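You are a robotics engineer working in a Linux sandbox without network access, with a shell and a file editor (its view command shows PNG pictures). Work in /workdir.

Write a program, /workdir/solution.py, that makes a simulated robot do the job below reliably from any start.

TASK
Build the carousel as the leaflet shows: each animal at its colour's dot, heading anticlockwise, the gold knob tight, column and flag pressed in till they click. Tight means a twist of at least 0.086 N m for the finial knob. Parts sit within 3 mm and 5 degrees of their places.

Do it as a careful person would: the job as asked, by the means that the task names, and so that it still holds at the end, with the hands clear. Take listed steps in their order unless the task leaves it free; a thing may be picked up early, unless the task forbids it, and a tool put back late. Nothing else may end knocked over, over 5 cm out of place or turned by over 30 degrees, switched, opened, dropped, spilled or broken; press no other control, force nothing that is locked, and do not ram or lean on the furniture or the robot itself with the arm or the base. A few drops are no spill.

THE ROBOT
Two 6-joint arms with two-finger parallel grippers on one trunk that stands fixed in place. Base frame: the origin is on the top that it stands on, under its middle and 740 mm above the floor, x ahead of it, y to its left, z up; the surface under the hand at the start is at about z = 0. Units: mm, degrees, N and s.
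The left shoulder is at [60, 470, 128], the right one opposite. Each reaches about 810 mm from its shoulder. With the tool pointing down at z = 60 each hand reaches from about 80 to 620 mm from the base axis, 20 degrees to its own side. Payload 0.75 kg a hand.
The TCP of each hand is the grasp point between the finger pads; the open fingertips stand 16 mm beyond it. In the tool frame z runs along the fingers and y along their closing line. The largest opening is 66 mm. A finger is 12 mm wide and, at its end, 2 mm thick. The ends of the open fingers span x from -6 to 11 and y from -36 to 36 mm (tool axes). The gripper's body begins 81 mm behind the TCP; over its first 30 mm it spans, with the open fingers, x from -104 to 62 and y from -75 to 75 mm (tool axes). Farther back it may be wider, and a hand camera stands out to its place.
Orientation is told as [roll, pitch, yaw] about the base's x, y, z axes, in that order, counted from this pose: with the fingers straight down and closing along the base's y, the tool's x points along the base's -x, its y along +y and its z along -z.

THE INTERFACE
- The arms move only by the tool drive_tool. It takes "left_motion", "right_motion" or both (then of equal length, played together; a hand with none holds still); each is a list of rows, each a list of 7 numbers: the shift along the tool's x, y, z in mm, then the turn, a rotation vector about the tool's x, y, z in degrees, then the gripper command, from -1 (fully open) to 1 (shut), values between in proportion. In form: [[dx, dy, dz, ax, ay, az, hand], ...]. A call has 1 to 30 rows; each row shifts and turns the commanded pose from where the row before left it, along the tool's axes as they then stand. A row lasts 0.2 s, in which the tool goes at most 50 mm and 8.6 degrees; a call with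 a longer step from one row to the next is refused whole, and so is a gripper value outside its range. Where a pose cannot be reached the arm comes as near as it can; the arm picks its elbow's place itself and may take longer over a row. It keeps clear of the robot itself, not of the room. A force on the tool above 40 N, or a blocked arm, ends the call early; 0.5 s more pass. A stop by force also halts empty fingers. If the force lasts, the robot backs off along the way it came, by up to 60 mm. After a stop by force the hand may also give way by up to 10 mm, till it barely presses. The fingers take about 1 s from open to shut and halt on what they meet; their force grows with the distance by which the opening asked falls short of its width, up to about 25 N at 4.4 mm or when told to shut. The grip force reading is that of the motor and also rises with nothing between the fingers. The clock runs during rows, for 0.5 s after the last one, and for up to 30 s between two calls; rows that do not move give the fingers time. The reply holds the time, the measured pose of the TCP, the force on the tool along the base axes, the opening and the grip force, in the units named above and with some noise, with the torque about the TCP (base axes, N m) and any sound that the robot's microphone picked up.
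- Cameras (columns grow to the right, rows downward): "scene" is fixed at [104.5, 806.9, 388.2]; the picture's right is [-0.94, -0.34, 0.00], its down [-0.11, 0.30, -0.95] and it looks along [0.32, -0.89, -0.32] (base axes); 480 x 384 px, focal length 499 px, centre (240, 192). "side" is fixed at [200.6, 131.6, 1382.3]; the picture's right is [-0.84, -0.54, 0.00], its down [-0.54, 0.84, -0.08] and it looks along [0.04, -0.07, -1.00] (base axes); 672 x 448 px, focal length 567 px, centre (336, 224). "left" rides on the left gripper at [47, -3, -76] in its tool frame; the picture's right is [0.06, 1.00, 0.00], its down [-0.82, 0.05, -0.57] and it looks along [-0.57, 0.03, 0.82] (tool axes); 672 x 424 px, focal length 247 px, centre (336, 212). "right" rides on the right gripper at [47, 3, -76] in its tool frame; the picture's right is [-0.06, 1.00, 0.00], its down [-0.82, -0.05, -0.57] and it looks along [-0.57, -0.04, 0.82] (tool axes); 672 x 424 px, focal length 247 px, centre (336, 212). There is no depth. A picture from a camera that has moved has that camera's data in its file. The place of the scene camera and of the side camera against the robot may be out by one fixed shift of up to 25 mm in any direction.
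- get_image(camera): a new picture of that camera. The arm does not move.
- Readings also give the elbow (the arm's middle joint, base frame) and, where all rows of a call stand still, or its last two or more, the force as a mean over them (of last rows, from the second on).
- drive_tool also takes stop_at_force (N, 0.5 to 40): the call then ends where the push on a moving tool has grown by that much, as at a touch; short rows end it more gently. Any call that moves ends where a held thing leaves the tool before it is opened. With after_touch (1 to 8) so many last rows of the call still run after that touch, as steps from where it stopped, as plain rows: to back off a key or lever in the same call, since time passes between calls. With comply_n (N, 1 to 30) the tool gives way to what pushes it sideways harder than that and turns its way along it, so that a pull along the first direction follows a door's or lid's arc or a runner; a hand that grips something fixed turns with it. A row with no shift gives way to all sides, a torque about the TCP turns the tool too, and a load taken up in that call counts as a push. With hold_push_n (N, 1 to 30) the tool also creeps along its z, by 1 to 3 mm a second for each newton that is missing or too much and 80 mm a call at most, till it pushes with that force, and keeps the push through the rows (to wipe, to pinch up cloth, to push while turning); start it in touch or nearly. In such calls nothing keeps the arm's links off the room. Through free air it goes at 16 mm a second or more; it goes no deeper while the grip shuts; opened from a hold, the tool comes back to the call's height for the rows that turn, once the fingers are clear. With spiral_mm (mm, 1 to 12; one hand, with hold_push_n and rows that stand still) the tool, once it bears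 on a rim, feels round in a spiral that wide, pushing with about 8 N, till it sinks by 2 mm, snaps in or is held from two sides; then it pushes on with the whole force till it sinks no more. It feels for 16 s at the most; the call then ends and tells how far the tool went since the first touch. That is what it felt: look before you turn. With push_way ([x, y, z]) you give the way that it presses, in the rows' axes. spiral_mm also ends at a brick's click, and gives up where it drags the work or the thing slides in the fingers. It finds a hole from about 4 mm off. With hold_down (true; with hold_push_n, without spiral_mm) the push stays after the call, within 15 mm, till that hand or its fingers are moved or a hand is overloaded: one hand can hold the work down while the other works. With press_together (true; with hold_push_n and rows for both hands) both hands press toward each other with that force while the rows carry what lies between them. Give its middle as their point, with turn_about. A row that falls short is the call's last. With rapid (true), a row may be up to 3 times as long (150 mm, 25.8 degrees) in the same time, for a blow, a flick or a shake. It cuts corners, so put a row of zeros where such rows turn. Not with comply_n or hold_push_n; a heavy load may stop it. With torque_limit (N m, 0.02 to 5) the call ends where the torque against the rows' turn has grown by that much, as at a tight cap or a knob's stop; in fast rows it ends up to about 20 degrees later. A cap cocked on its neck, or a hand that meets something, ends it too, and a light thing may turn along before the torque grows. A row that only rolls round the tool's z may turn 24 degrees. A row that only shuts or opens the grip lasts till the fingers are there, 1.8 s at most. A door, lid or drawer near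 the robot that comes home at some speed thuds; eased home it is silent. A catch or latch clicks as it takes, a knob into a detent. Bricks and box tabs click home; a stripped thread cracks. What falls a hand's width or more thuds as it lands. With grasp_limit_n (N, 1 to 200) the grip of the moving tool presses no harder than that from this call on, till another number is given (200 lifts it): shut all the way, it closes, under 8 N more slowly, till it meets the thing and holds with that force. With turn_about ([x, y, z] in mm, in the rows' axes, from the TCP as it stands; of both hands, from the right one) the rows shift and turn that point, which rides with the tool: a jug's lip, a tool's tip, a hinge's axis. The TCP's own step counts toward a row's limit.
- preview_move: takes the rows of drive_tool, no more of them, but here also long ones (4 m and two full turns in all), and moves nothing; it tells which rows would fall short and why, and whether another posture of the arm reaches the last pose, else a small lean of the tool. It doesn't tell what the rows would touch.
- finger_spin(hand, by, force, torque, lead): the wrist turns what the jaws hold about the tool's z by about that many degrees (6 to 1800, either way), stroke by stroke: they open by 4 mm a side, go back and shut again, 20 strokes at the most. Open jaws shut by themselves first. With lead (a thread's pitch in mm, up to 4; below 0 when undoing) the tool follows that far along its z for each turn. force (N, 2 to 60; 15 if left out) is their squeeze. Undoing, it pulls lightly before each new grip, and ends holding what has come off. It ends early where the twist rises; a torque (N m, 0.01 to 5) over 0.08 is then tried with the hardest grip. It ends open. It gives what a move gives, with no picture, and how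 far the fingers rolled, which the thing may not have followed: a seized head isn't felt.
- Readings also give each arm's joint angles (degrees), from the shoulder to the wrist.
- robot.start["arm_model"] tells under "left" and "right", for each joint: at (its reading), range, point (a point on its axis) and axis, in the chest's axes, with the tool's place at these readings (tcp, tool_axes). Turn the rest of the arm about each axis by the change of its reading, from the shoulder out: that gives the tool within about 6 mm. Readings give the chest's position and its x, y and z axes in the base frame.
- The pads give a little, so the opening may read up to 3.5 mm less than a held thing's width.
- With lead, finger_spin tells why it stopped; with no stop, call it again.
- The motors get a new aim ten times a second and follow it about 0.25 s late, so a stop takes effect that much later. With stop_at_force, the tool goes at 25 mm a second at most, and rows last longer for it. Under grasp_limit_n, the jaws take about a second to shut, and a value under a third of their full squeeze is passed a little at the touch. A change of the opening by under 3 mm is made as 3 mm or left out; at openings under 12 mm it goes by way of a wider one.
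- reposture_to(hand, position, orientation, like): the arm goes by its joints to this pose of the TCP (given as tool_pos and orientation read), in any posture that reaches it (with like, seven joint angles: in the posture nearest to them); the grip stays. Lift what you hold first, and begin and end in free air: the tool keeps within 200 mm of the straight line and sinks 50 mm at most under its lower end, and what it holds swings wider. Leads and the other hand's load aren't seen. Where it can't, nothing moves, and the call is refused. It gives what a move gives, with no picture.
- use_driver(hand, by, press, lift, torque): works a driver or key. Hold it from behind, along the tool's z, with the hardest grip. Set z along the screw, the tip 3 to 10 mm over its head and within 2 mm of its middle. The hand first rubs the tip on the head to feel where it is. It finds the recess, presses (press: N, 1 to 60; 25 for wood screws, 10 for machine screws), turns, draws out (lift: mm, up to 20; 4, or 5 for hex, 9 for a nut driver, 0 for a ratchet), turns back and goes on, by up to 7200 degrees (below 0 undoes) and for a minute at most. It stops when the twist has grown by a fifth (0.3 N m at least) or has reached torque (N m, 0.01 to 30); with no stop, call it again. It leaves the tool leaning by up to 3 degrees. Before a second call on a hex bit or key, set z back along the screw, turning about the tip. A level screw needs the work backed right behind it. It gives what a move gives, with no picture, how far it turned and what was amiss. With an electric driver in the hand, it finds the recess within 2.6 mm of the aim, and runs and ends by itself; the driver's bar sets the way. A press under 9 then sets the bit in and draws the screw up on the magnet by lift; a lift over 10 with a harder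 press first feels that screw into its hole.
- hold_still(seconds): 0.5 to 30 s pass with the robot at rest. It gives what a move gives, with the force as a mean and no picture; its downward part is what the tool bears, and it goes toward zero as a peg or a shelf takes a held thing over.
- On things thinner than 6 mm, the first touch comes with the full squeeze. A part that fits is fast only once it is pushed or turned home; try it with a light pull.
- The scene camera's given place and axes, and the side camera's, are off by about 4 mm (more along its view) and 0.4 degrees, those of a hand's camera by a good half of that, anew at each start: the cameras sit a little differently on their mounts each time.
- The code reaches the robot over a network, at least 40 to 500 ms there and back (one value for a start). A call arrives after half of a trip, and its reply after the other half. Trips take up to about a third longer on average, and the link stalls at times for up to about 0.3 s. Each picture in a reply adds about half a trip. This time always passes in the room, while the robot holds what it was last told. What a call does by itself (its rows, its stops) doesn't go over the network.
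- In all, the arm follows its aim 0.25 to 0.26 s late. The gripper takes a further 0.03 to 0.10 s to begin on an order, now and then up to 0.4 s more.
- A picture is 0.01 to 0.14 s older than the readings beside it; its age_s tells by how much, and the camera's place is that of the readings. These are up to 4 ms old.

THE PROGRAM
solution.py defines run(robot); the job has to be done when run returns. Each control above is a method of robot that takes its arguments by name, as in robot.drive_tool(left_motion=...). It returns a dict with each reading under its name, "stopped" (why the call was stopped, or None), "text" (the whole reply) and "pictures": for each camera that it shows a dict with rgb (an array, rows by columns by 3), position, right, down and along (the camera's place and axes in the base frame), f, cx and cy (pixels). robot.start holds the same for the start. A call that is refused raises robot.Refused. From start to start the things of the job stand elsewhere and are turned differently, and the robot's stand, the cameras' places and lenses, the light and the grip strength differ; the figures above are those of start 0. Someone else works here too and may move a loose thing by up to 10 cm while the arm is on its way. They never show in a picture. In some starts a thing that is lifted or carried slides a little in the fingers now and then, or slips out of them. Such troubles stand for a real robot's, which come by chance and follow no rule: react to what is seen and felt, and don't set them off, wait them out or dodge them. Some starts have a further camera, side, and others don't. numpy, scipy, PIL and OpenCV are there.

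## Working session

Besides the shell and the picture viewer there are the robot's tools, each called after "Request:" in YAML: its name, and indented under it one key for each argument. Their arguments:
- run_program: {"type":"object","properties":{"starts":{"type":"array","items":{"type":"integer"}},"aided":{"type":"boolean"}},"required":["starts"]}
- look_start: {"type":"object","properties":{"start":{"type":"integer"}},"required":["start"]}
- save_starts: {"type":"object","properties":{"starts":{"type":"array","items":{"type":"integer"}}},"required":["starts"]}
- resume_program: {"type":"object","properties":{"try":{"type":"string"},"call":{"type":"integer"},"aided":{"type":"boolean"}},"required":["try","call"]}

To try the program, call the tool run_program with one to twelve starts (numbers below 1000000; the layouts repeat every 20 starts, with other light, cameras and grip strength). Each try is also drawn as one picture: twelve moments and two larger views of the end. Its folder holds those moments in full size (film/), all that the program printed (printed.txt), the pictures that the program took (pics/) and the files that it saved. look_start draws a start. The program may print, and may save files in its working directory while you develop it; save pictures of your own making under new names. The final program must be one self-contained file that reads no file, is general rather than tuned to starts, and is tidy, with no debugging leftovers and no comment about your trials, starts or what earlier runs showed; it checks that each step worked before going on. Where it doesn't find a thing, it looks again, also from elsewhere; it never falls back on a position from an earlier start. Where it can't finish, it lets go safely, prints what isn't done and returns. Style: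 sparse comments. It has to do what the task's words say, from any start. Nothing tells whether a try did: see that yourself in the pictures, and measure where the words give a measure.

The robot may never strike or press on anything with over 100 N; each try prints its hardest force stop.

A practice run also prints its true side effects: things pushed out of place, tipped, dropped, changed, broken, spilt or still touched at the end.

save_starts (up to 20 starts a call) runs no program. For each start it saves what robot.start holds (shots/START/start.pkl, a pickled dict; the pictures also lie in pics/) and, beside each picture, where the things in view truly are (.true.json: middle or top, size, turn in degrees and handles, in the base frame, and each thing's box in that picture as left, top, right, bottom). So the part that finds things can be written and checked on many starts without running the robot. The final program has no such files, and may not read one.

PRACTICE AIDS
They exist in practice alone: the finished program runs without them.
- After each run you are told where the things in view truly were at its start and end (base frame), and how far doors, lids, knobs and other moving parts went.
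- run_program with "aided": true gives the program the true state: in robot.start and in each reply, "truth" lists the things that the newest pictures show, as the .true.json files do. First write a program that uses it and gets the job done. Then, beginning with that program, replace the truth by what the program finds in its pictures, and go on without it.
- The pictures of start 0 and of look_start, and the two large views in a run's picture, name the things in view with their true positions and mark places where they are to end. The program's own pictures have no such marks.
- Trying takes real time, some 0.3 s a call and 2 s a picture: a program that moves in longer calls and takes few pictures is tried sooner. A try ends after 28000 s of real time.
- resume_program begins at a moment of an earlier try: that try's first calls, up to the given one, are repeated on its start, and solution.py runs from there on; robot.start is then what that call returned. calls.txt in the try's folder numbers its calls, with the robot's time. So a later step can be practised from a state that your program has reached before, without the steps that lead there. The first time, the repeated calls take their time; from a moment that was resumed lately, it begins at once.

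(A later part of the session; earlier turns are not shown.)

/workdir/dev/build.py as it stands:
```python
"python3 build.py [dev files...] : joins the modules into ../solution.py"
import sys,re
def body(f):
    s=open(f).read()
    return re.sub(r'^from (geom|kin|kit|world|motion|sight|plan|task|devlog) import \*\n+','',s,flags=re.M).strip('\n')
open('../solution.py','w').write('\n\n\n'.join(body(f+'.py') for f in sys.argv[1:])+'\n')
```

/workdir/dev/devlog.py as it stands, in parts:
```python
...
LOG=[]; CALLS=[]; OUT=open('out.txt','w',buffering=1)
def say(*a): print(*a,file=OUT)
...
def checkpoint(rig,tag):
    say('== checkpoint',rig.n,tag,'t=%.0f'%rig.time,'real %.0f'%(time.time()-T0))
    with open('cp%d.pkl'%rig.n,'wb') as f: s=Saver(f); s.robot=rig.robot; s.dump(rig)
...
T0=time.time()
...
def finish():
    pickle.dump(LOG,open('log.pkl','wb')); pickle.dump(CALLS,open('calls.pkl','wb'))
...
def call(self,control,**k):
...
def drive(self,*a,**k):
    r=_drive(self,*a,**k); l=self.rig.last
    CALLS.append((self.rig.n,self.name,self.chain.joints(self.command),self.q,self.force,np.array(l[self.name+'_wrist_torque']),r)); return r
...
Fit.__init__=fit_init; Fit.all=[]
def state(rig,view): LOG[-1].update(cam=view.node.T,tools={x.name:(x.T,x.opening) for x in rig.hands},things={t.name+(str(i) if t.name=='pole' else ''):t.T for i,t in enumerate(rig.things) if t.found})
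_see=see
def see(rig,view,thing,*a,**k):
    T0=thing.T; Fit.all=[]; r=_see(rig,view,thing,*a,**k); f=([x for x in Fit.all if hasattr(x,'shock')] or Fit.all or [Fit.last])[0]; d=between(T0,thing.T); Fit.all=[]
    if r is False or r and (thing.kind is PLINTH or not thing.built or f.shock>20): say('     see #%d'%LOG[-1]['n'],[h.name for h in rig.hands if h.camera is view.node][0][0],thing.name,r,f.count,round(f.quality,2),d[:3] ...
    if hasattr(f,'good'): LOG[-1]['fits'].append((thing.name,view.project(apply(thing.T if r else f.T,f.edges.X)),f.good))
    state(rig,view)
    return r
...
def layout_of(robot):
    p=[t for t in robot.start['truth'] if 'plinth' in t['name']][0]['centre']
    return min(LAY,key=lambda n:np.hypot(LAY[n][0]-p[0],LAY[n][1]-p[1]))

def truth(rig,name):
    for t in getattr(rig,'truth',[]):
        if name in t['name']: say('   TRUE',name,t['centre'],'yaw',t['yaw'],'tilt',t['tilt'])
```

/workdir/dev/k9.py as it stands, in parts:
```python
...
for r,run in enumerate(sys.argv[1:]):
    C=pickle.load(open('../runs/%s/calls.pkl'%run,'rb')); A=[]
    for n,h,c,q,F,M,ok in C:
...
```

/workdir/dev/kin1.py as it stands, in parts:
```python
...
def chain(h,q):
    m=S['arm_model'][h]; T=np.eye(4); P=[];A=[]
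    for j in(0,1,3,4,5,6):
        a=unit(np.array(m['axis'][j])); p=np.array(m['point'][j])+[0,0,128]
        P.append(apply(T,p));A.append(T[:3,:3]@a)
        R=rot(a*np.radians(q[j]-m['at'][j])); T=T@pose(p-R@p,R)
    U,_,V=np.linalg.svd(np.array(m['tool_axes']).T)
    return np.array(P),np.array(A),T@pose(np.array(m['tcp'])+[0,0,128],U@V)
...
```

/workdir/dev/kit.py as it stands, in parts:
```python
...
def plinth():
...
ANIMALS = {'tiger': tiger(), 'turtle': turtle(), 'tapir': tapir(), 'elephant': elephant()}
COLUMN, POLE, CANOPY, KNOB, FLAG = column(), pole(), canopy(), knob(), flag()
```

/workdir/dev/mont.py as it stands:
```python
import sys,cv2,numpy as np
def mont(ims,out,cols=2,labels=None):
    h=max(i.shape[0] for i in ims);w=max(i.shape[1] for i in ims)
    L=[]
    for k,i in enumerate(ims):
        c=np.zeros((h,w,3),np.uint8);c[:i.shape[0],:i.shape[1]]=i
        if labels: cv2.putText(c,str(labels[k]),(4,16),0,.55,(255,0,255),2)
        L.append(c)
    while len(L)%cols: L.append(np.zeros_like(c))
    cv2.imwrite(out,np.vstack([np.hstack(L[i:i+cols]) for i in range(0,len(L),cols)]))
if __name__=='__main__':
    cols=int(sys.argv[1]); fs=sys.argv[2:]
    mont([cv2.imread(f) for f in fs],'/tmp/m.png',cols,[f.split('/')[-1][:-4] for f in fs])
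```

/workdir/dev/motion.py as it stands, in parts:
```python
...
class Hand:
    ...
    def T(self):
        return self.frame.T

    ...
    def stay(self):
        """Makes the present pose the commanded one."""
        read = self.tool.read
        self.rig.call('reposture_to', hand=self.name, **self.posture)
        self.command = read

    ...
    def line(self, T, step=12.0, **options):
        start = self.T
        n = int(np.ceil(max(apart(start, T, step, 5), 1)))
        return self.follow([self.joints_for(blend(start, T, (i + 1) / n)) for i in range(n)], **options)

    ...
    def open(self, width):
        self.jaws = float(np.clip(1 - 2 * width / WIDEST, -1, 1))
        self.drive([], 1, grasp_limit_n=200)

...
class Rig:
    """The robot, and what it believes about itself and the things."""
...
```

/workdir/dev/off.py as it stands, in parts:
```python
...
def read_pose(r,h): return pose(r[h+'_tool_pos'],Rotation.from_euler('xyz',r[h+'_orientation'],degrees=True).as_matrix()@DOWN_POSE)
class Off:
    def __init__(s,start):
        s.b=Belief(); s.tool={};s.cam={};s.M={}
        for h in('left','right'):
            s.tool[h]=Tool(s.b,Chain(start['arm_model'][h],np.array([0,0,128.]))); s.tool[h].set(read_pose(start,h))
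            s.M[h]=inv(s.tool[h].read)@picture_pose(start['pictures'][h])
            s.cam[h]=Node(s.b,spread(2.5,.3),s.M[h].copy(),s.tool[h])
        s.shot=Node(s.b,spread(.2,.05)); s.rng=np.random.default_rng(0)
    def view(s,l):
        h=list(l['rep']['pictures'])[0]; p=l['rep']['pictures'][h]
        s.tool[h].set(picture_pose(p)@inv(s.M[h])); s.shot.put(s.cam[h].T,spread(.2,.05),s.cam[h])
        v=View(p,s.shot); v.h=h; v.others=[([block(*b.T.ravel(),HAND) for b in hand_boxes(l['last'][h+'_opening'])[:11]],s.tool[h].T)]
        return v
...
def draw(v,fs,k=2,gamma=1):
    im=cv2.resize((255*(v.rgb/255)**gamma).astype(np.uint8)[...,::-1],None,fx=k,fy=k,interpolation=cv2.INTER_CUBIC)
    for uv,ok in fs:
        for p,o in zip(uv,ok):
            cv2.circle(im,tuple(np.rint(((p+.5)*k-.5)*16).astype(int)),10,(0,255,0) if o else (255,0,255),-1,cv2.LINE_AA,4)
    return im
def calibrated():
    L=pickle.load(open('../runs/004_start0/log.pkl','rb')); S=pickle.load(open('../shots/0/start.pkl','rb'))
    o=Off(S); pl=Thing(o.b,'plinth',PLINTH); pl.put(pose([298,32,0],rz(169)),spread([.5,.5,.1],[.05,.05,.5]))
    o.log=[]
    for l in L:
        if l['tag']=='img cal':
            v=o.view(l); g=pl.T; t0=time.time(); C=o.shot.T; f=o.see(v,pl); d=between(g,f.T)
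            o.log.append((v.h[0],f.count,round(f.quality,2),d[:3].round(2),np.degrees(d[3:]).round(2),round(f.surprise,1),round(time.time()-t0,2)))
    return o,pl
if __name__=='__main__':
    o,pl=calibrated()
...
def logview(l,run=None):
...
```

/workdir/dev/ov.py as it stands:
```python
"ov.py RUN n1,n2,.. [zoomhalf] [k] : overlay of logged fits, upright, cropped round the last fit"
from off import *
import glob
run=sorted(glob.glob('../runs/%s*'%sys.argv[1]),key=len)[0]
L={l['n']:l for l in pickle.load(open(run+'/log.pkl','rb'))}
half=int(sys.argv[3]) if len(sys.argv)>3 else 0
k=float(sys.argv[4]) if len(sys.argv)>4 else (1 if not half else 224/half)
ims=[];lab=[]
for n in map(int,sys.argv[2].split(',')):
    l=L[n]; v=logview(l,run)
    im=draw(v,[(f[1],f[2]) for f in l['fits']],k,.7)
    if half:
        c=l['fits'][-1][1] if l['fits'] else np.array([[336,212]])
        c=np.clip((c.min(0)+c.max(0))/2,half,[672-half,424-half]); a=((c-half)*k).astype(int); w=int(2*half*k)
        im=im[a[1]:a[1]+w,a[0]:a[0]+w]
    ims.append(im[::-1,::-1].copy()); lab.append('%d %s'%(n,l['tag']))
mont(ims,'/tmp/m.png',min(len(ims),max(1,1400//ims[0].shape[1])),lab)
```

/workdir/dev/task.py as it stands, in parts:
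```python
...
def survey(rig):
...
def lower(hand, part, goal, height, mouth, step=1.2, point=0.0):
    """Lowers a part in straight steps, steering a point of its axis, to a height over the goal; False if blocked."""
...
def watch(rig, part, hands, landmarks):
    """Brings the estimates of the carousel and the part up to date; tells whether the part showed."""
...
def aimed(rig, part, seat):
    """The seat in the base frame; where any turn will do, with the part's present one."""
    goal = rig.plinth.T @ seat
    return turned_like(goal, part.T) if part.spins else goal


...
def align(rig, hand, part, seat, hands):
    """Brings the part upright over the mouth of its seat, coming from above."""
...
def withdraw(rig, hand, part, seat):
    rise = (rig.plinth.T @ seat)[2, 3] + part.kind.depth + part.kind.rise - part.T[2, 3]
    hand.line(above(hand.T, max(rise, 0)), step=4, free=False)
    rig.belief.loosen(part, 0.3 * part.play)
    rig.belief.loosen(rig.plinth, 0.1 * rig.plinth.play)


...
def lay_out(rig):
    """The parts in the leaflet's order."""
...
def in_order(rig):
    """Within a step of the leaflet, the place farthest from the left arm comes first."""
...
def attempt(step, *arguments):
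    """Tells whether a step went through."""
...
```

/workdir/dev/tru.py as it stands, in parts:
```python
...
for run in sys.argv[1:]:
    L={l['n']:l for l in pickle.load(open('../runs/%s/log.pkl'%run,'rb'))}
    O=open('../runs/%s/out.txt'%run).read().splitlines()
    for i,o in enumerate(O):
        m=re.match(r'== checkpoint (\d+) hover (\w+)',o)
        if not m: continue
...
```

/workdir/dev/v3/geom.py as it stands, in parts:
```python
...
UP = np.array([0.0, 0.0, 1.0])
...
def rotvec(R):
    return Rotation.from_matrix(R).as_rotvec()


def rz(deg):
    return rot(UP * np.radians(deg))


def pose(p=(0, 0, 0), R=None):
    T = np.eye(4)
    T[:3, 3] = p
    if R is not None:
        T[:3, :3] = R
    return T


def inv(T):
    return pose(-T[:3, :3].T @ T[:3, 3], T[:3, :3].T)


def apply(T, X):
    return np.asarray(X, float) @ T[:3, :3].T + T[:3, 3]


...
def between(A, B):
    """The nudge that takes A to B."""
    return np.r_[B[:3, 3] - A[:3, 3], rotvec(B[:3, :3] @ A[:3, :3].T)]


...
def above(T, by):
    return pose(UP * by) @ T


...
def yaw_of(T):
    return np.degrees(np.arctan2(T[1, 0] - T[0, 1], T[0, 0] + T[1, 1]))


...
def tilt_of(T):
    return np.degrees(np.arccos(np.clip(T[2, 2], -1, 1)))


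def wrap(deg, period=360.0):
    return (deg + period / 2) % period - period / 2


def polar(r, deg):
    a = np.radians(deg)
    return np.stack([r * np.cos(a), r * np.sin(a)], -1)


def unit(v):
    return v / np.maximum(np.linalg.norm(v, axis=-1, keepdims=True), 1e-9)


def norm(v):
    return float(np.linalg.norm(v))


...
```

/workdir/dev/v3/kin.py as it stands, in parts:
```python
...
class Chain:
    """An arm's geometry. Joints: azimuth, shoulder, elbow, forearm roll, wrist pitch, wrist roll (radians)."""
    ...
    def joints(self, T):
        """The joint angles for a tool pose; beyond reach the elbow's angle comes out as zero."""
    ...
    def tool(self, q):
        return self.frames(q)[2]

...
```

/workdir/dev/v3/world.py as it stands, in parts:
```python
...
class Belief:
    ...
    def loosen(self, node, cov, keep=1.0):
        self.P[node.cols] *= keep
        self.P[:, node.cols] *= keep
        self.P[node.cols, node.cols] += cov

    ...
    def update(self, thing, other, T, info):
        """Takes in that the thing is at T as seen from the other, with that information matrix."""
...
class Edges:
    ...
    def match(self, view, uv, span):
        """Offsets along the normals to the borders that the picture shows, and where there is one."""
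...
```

```bash
cd /workdir/dev && export OMP_NUM_THREADS=1 OPENBLAS_NUM_THREADS=1; cat > tr2.py <<'EOF'
"tr2.py RUN.. : mean truth minus belief (slot frame: along, across, up) of animals at hovers"
from off import *
import re,collections
for run in sys.argv[1:]:
    L={l['n']:l for l in pickle.load(open('../runs/%s/log.pkl'%run,'rb'))}
    O=open('../runs/%s/out.txt'%run).read().splitlines(); R=collections.defaultdict(list)
    for i,o in enumerate(O):
        m=re.match(r'== checkpoint (\d+) hover (\w+)',o)
        if not m or m[2] not in ANIMALS: continue
        n,name=int(m[1]),m[2]
        l=L[n]; t={x['name']:x for k in (n-1,n) if k in L for x in L[k]['rep'].get('truth',[])}
        p=[x for k,x in t.items() if 'plinth' in k]; c=[x for k,x in t.items() if name in k]
        if not p or not c: continue
        p,c=p[0],c[0]; P,C=l['things']['plinth'],l['things'][name]; K=ANIMALS[name]
        mid=(K.hull.min(0)+K.hull.max(0))/2
        d=np.subtract(c['centre'],p['centre'])-(apply(C,mid)-P[:3,3]-[0,0,20])
        R[name].append(np.r_[d@C[:3,:3],wrap(c['yaw']-p['yaw']-yaw_of(C)+yaw_of(P)),c['tilt'],tilt_of(C),wrap(p['yaw']-yaw_of(P)),np.subtract(p['centre'][:2],P[:2,3])]); size=c['size']
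    for k,v in R.items(): print(run[-3:],k.ljust(8),'%2d'%len(v),np.mean(v,0).round(1),'sd',np.std(v,0)[:4].round(1))
EOF
python3 tr2.py 017_start{106,108,109,111,112,113,114,117}; python3 - <<'EOF'
import json,glob
from kit import *
for t in json.load(open(glob.glob('../shots/0/pics/*side.true.json')[0]))['things']:
    if 'wooden' in t['name']: K=ANIMALS[t['name'].split()[1]]; print(t['name'],t['size'],np.ptp(K.hull,axis=0).round(1),((K.hull.min(0)+K.hull.max(0))/2).round(1))
EOF
```

```text
106 elephant  2 [-0.5 -0.3 -1.2 -0.8  0.5  0.1 -0.   2.4  3.2] sd [0.4 0.2 0.1 0.2]
106 tapir     1 [-0.9 -0.2  0.1 -0.2  1.   0.4  0.   2.9  2.8] sd [0. 0. 0. 0.]
106 tiger    50 [-0.1  0.5 -0.1 -0.2  0.7  0.3 -0.1  3.   3.4] sd [0.4 0.4 0.3 0.4]
108 tapir     1 [ 0.8  0.2 -0.2 -0.1  2.   0.2  0.2 -2.9  0.4] sd [0. 0. 0. 0.]
108 elephant  2 [ 0.1 -0.7 -1.   0.1  1.5  0.5 -0.  -3.7 -0.3] sd [0.  0.1 0.  0.1]
108 turtle    4 [ 0.5  0.9  0.   0.2  0.   0.4  0.2 -3.8  0.2] sd [0.2 0.4 0.2 0.1]
108 tiger    18 [-0.5  0.6 -0.3 -0.1  0.4  0.4  0.3 -3.6 -0. ] sd [0.5 0.5 0.3 0.3]
109 elephant  2 [ 0.1 -0.2 -0.2  0.4  1.   0.5 -0.1 -2.9 -3.7] sd [0.1 0.  0.3 0.4]
109 tapir     1 [ 0.3  0.2  0.   0.6  1.   0.8 -0.2 -2.6 -3.5] sd [0. 0. 0. 0.]
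109 tiger     4 [-0.5  0.1 -0.2  0.2  0.2  0.3 -0.1 -2.4 -3.4] sd [0.2 0.2 0.3 0.2]
109 turtle    4 [ 0.1  0.1 -0.5 -0.2  1.2  0.3 -0.1 -2.2 -3.2] sd [0.3 0.3 0.3 0.3]
111 tiger     1 [ 0.3 -0.1 -0.7  0.1  0.   0.3 -0.4  1.9 -2.2] sd [0. 0. 0. 0.]
111 turtle    1 [-0.4  0.1 -1.2  0.3  1.   0.6 -0.4  2.2 -2.2] sd [0. 0. 0. 0.]
111 elephant 16 [-0.1  0.4 -0.7  0.6  1.1  0.4 -0.2  3.3 -2.6] sd [0.3 0.3 0.2 0.4]
111 tapir     4 [-0.4  0.5  0.1 -0.5  0.8  0.3 -0.2  3.2 -2.9] sd [0.1 0.2 0.3 0.4]
112 turtle    1 [ 0.6  0.6 -0.4 -0.3  1.   0.2  1.1 -2.1  4.6] sd [0. 0. 0. 0.]
112 tapir    31 [-0.2  0.4  0.9 -0.2  1.4  0.4  0.8 -1.2  5.1] sd [0.4 0.7 0.5 0.4]
112 tiger     1 [ 1.4 -1.  -0.7  0.   1.   0.4  0.5 -1.3  4.3] sd [0. 0. 0. 0.]
112 elephant 14 [ 0.9 -0.4 -0.9  0.1  0.4  0.3  0.5 -1.7  4.2] sd [0.4 0.3 0.3 0.2]
113 turtle    2 [-1.  -0.3 -0.2  0.4  1.   0.8 -0.6  2.8 -0.6] sd [0.  0.2 0.  0.3]
113 tapir     4 [-1.  -0.1  0.6 -0.9  2.   0.4  0.1  2.1 -1. ] sd [0.3 0.3 0.3 0.1]
113 tiger     7 [ 0.1 -0.8 -0.4 -1.3  1.1  0.3 -0.   1.7 -1.5] sd [0.3 0.4 0.4 0.7]
113 elephant  1 [-0.1 -0.3 -0.5 -0.   0.   0.1 -0.1  1.6 -2.4] sd [0. 0. 0. 0.]
114 tapir     3 [-0.6 -0.9 -0.3 -0.1  1.7  0.4 -0.3 -0.7 -2.4] sd [0.3 0.1 0.3 0.1]
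114 turtle    1 [-0.7  0.6 -0.5 -0.   0.   0.2 -0.4 -1.1 -2.9] sd [0. 0. 0. 0.]
114 elephant  1 [-1.6  0.4 -0.2 -0.1  0.   0.2  0.1 -0.9 -2.2] sd [0. 0. 0. 0.]
114 tiger     1 [ 0.   0.2 -0.6  0.1  0.   0.1 -1.  -1.  -2.2] sd [0. 0. 0. 0.]
117 elephant  3 [ 0.1  0.  -0.5  0.   0.   0.2 -0.7  0.9 -0.1] sd [0.2 0.3 0.2 0. ]
117 tiger     9 [-0.7  0.1 -0.4 -0.2  0.8  0.3 -0.3  1.1  0.3] sd [0.5 0.2 0.3 0.4]
117 tapir     1 [-1.2  0.1 -0.4 -0.2  1.   0.4 -0.   1.5 -0.4] sd [0. 0. 0. 0.]
117 turtle   30 [-0.3 -0.1 -1.  -0.2  0.7  0.3 -0.3  1.7 -0.1] sd [0.4 0.4 0.3 0.4]
wooden elephant [52.0, 14.0, 66.0] [52.  14.3 65.3] [ 4.2  0.  32.7]
wooden tiger [55.0, 14.0, 67.0] [55.4 14.3 67. ] [-0.1  0.  33.5]
wooden turtle [55.0, 14.0, 58.0] [54.7 14.3 57.2] [ 2.5  0.  28.6]
wooden tapir [54.0, 14.0, 64.0] [53.  14.3 64.1] [ 3.7  0.  32.1]
```

```bash
cd /workdir/dev && export OMP_NUM_THREADS=1 OPENBLAS_NUM_THREADS=1; cat rend.py; python3 ov.py 017_start106 285,286 70 4.5
```

```text
"rend.py RUN name n1,n2 [half] : picture beside the believed model"
from off import *
import glob
run=sorted(glob.glob('../runs/%s*'%sys.argv[1]),key=len)[0]; L={l['n']:l for l in pickle.load(open(run+'/log.pkl','rb'))}
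K=dict(ANIMALS,plinth=PLINTH,column=COLUMN,canopy=CANOPY,knob=KNOB,flag=FLAG); half=int(sys.argv[4]) if len(sys.argv)>4 else 80
A=[];B=[];lab=[]
for n in map(int,sys.argv[3].split(',')):
    l=L[n]; v=logview(l,run); T=l['things'][sys.argv[2]]; kd=K.get(sys.argv[2],POLE)
    c=np.clip(v.project(apply(T,kd.middle)),half,[672-half,424-half]); g=np.stack(np.meshgrid(*[np.linspace(a-half,a+half,260) for a in c]),-1)
    bodies=[(K.get(k,POLE).pieces,T) for k,T in l['things'].items()]+[(Hand.boxes(round(o)),T) for T,o in l['tools'].values()]
    p=cast(bodies,v.node.T[:3,3],v.rays(g.reshape(-1,2)))[1].reshape(260,260); sh=np.exp(SHADES)-12; sh[HAND]=(90,90,140)
    A.append((255*(sample(v.rgb,g)/255)**.6).astype(np.uint8)[::-1,::-1,::-1].copy()); B.append(sh[p].astype(np.uint8)[::-1,::-1,::-1].copy()); lab.append(str(n))
mont(A+B,'/tmp/m.png',len(A),lab*2)
```

View /tmp/m.png

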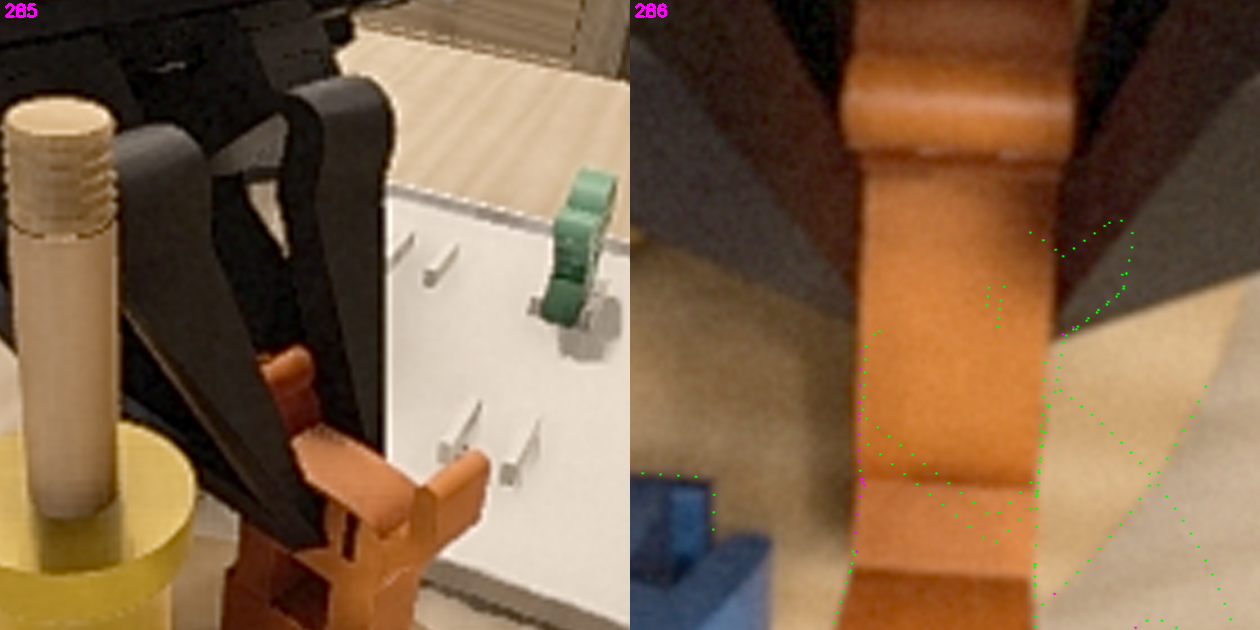

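```bash
cd /workdir/dev && export OMP_NUM_THREADS=1 OPENBLAS_NUM_THREADS=1; python3 - <<'EOF'
s=open('devlog.py').read()
s=s.replace("def state(rig,view): LOG[-1].update(","_view=Rig.view\ndef view_(self,hand):\n    v=_view(self,hand); v.log=LOG[-1]; return v\nRig.view=view_\ndef state(rig,view): view.log.update(")
s=s.replace("say('     see #%d'%LOG[-1]['n']","say('     see #%d'%view.log['n']").replace("if hasattr(f,'good'): LOG[-1]['fits']","if hasattr(f,'good'): view.log['fits']")
open('devlog.py','w').write(s)
from off import *
run='../runs/017_start106'; L={l['n']:l for l in pickle.load(open(run+'/log.pkl','rb'))}
ims=[]
for n,f in ((285,[0,2]),(286,[1,3])):
    v=logview(L[n],run); F=L[286]['fits']
    ims.append(draw(v,[(F[i][1],F[i][2]) for i in f],2,.7)[::-1,::-1][100:800,300:1000].copy())
mont(ims,'/tmp/m.png',2,['285','286'])
EOF
```

```text
(no output)
```

View /tmp/m.png

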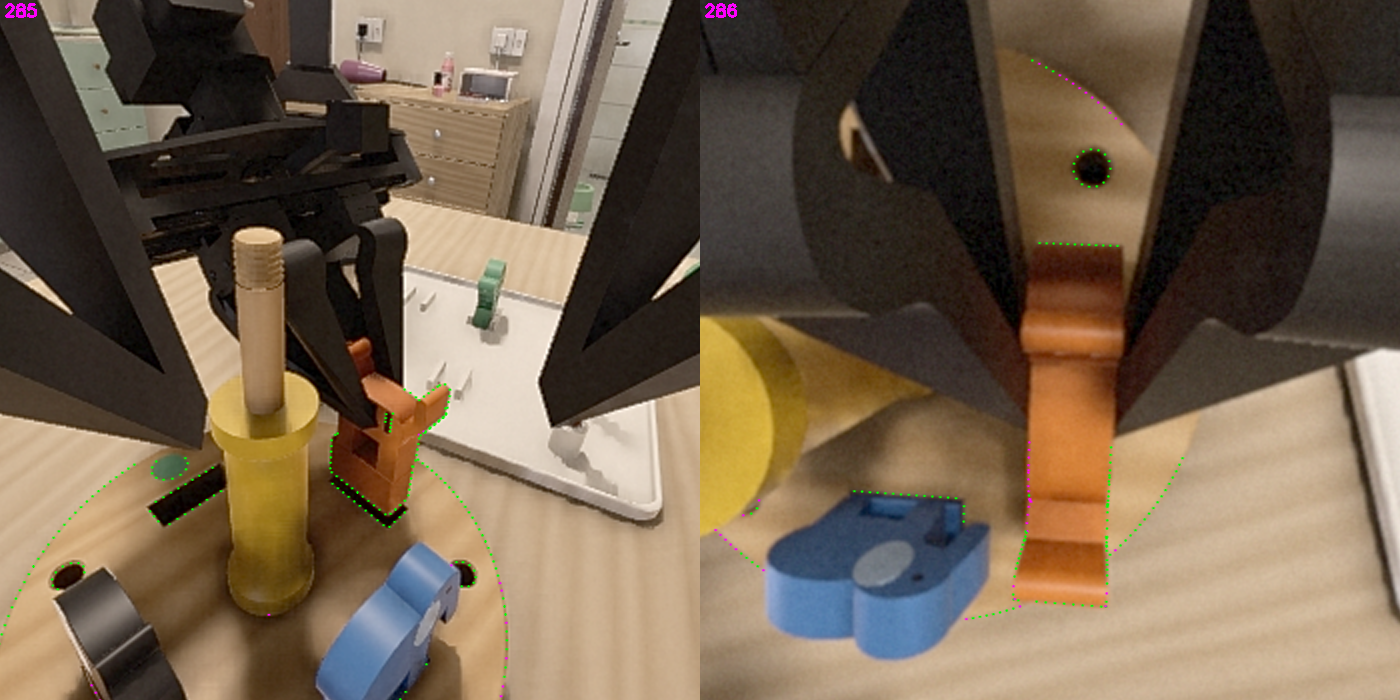

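```bash
cd /workdir/dev && export OMP_NUM_THREADS=1 OPENBLAS_NUM_THREADS=1; cat > sc.py <<'EOF'
"sc.py RUN:name .. : believed foot track near the mouth in the seat frame, per attempt"
from off import *
import re
S=pickle.load(open('../shots/0/start.pkl','rb')); CH={h:Chain(S['arm_model'][h],np.array([0,0,128.])) for h in('left','right')}
def tracks(run,name):
    L={l['n']:l for l in pickle.load(open('../runs/%s/log.pkl'%run,'rb'))}; C={c[0]:c for c in pickle.load(open('../runs/%s/calls.pkl'%run,'rb'))}
    O=open('../runs/%s/out.txt'%run).read().splitlines(); out=[]
    for i,o in enumerate(O):
        m=re.match(r'== checkpoint (\d+) hover '+name,o)
        if not m: continue
        n=int(m[1]); j=i+1; k=0
        while j<len(O) and not O[j].startswith(('==','   BLOCKED','TROUBLE')): k+=O[j].startswith('   . '); j+=1
        ok='BLOCKED' not in O[j]; l=L[n]; h=C[n+1][1]; T0=l['tools'][h][0]; R0=read_pose(l['last'],h); P=l['things']['plinth']
        if name in ANIMALS: i=list(ANIMALS).index(name); seat=P@pose([*polar(55,90*i),40],rz(90*i+90))
        else: seat=P@pose(UP*40,rz(90*round(yaw_of(inv(P)@l['things'][name])/90)))
        tr=[]
        for c in range(n+1,n+k-ok):
            if c not in C: break
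            X=inv(seat)@T0@inv(R0)@CH[h].tool(C[c][3])@inv(T0)@l['things'][name]; tr.append(np.r_[X[:3,3],np.degrees(rotvec(X[:3,:3])),C[c][4][2]])
        out.append((n,ok,np.array(tr),unit((seat[:3,3]-CH[h].shoulder)*[1,1,0])@seat[:3,:3]))
    return out
if __name__=='__main__':
  ims=[];lab=[]
  for a in sys.argv[1:]:
    run,name=a.split(':'); im=np.full((340,340,3),255,np.uint8); px=lambda p:(int(170+50*p[0]),int(170-50*p[1]))
    for g in range(-3,4): cv2.line(im,px((g,-4)),px((g,4)),(200-80*(g==0),)*3); cv2.line(im,px((-4,g)),px((4,g)),(200-80*(g==0),)*3)
    for n,ok,tr,out in tracks(run,name):
        t=tr[tr[:,2]<.4]
        if not len(t): t=tr[-1:]
        col=(0,170,0) if ok else (255,0,0) if t[-1,2]>-.9 else (0,140,255) if t[-1,2]>-1.8 else (0,0,255)
        cv2.circle(im,px(t[0]),4,col,-1); cv2.polylines(im,[np.array([px(p) for p in t[t[:,2]>-5]]).reshape(-1,2).astype(np.int32)],False,col,1)
    cv2.arrowedLine(im,(40,300),(int(40+30*out[0]),int(300-30*out[1])),(0,0,0)); ims.append(im); lab.append(a[9:])
  mont(ims,'/tmp/m.png',4,lab)
EOF
python3 sc.py 017_start106:tiger 017_start108:tiger 017_start111:elephant 017_start112:tapir 017_start112:elephant 017_start117:turtle 017_start117:tiger 017_start113:tiger 017_start109:tiger 017_start109:turtle 017_start108:turtle 017_start113:tapir
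```

```text
(no output)
```

View /tmp/m.png

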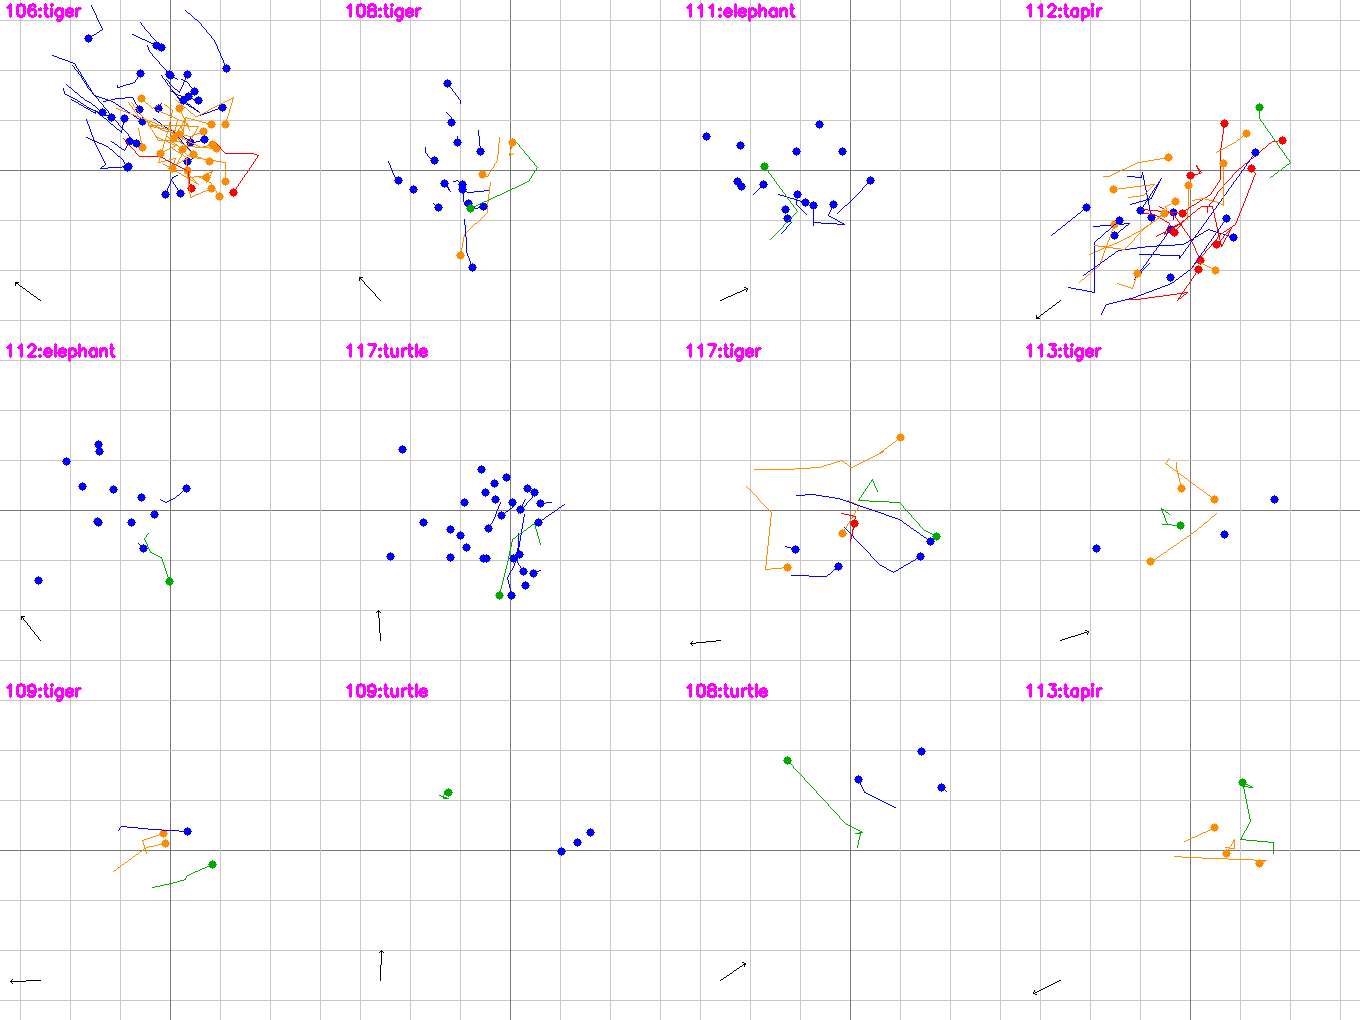

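```bash
cd /workdir/dev; cat > x10.py <<'EOF'
from devlog import *
def depth(part,goal): return goal[2,3]+part.kind.depth-part.T[2,3]
def s_push(rig,hand,part,goal):
    for i in range(5):
        hand.drive([above(hand.command,-1.5)]); say('     s %.1f'%depth(part,goal),hand.force)
        if depth(part,goal)>4: break
def s_spiral(rig,hand,part,goal):
    way=[float(v) for v in -hand.tool.read[2,:3]]
    rig.call('drive_tool',**{hand.name+'_motion':[[0,0,0,0,0,0,hand.jaws]]*2},hold_push_n=6,spiral_mm=3,push_way=way)
    say('     s %.1f'%depth(part,goal),hand.force); hand.stay()
def s_joint(rig,hand,part,goal):
    for size,down in ((1,1.5),(1.4,1.5),(1.8,1.5)):
        base=above(hand.command,-down); q=hand.chain.joints(base); a=np.radians(np.arange(12)*60)
        rows=[hand.chain.tool(q+np.radians([.22*np.sin(x),0,0,0,.55*np.cos(x),1.5*np.sin(1.5*x)])*size) for x in a]
        hand.drive(rows+[base]); say('     s %.1f'%depth(part,goal),hand.force)
        if depth(part,goal)>3.5: break
def s_cart(rig,hand,part,goal):
    for size,down in ((1,1.5),(1.4,1.5),(1.8,1.5)):
        base=above(hand.command,-down); foot=pose((hand.tool.read@part.local)[:3,3]); yaw=2.5 if part.kind is COLUMN else 1.2
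        rows=[foot@pose([*polar(2*size,a),0],rz(yaw*size*np.sin(np.radians(1.5*a))))@inv(foot)@base for a in np.arange(12)*60]
        hand.drive(rows+[base]); say('     s %.1f'%depth(part,goal),hand.force)
        if depth(part,goal)>3.5: break
def s_shift(rig,hand,part,goal):
    for size,down in ((1,1.5),(1.4,1.5),(1.8,1.5)):
        base=above(hand.command,-down)
        hand.drive([pose([*polar(2*size,a),0])@base for a in np.arange(12)*60]+[base]); say('     s %.1f'%depth(part,goal),hand.force)
        if depth(part,goal)>3.5: break
_enter=enter
def enter(rig,hand,part,seat,hands):
    ways=[s_joint,s_cart] if part.kind is COLUMN else [s_push,s_joint,s_cart,s_shift,s_spiral]
    k=int(rig.rng.integers(5)); todo=getattr(part,'todo',4 if part.kind is COLUMN else 10)
    for i in range(24):
        if not todo: break
        off=np.r_[polar(rig.rng.uniform(.6,1.6),rig.rng.uniform(0,360)),0]; yaw=rig.rng.uniform(-1,1)*(4 if part.kind is COLUMN else 1)
        S=seat@pose(off,rz(yaw)); align(rig,hand,part,S,hands); goal=aimed(rig,part,S); P=rig.plinth.T; before=part.local
        if lower(hand,part,goal,part.kind.depth-part.bite,part.kind.depth): say('LAB',part.name,'direct',off[:2],'%.1f'%yaw)
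        else:
            way=ways[k%len(ways)]; k+=1; todo-=1; part.todo=todo; d0=depth(part,goal); at=apply(inv(rig.plinth.T@seat),part.T[:3,3])
            way(rig,hand,part,goal); d1=depth(part,goal)
            rig.belief.loosen(part,.5*part.play); rig.belief.loosen(rig.plinth,.2*rig.plinth.play); watch(rig,part,hands,part.landmarks)
            say('LAB',part.name,way.__name__,at[:2],'yaw %.1f depth %.1f %.1f seen %.1f'%(yaw,d0,d1,depth(part,goal)),'swung %.1f plinth %.1f'%(np.degrees(norm(between(before,part.local)[3:])),norm(between(P,rig.plinth.T)[:3])))
            truth(rig,part.name)
        withdraw(rig,hand,part,seat)
    return _enter(rig,hand,part,seat,hands)
def run(robot):
    try:
        rig=Rig(robot); lay_out(rig); survey(rig); checkpoint(rig,'survey'); P=in_order(rig); rig.rng=np.random.default_rng(layout_of(robot))
        global checkpoint_
        for part in P[:1]+P[2:4]:
            for _ in range(6):
                if not part.done: attempt(advance,rig,part)
            if not part.done: break
    except Exception:
        import traceback; say('CRASH',traceback.format_exc()); print('CRASH')
    finally: finish()
EOF
export OMP_NUM_THREADS=1 OPENBLAS_NUM_THREADS=1; python3 build.py geom kin kit world motion sight plan task devlog x10 && timeout 500 python3 mock.py 6; grep LAB /tmp/mock/6_0/out.txt | head -20
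```

```text
layout 6 seed 0 t=1159 calls 892 cpu 36 seated 3 fast 1 knocks 0
LAB column s_cart [-1.33 -0.65] yaw -3.1 depth 0.0 -0.8 seen -0.8 swung 0.0 plinth 0.0
LAB column s_joint [ 0.86 -0.41] yaw -3.8 depth -0.0 -0.0 seen 0.0 swung 0.0 plinth 0.0
LAB column s_cart [-0.4   0.02] yaw -0.8 depth 0.5 10.2 seen 10.2 swung 0.0 plinth 0.0
LAB column s_joint [1.53 0.26] yaw -3.9 depth -0.0 -0.0 seen 0.0 swung 0.0 plinth 0.0
LAB tapir direct [ 0.   -0.66] -0.0
LAB tapir s_spiral [-1.07  0.41] yaw -0.2 depth 0.0 0.0 seen 0.0 swung 0.0 plinth 0.0
LAB tapir s_push [-1.4  -0.61] yaw -1.0 depth 0.0 0.0 seen 0.0 swung 0.0 plinth 0.0
LAB tapir s_joint [0.2  1.26] yaw -1.0 depth 0.0 16.4 seen 16.4 swung 0.0 plinth 0.0
LAB tapir direct [-0.06  0.71] 0.5
LAB tapir direct [-0.98  0.53] 0.8
LAB tapir direct [-0.24  0.98] 0.6
LAB tapir s_cart [-1.19  0.3 ] yaw 0.1 depth 0.0 18.0 seen 18.0 swung 0.0 plinth 0.0
LAB tapir s_shift [ 0.7  -1.11] yaw -0.1 depth 0.0 12.1 seen 12.1 swung 0.0 plinth 0.0
LAB tapir s_spiral [ 1.42 -0.48] yaw -0.9 depth 0.0 0.0 seen 0.0 swung 0.0 plinth 0.0
LAB tapir s_push [-0.42 -1.25] yaw -0.2 depth 0.0 0.0 seen 0.0 swung 0.0 plinth 0.0
LAB tapir direct [-0.83  0.11] 0.2
LAB tapir s_joint [1.04 0.79] yaw 0.2 depth 0.0 5.5 seen 5.5 swung 0.0 plinth 0.0
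LAB tapir s_cart [-0.97 -0.8 ] yaw 1.0 depth 0.0 18.0 seen 18.0 swung 0.0 plinth 0.0
LAB tapir direct [-0.53  0.35] 0.2
LAB tapir s_shift [-0.35  1.07] yaw 0.1 depth 0.0 18.0 seen 18.0 swung 0.0 plinth 0.0
```

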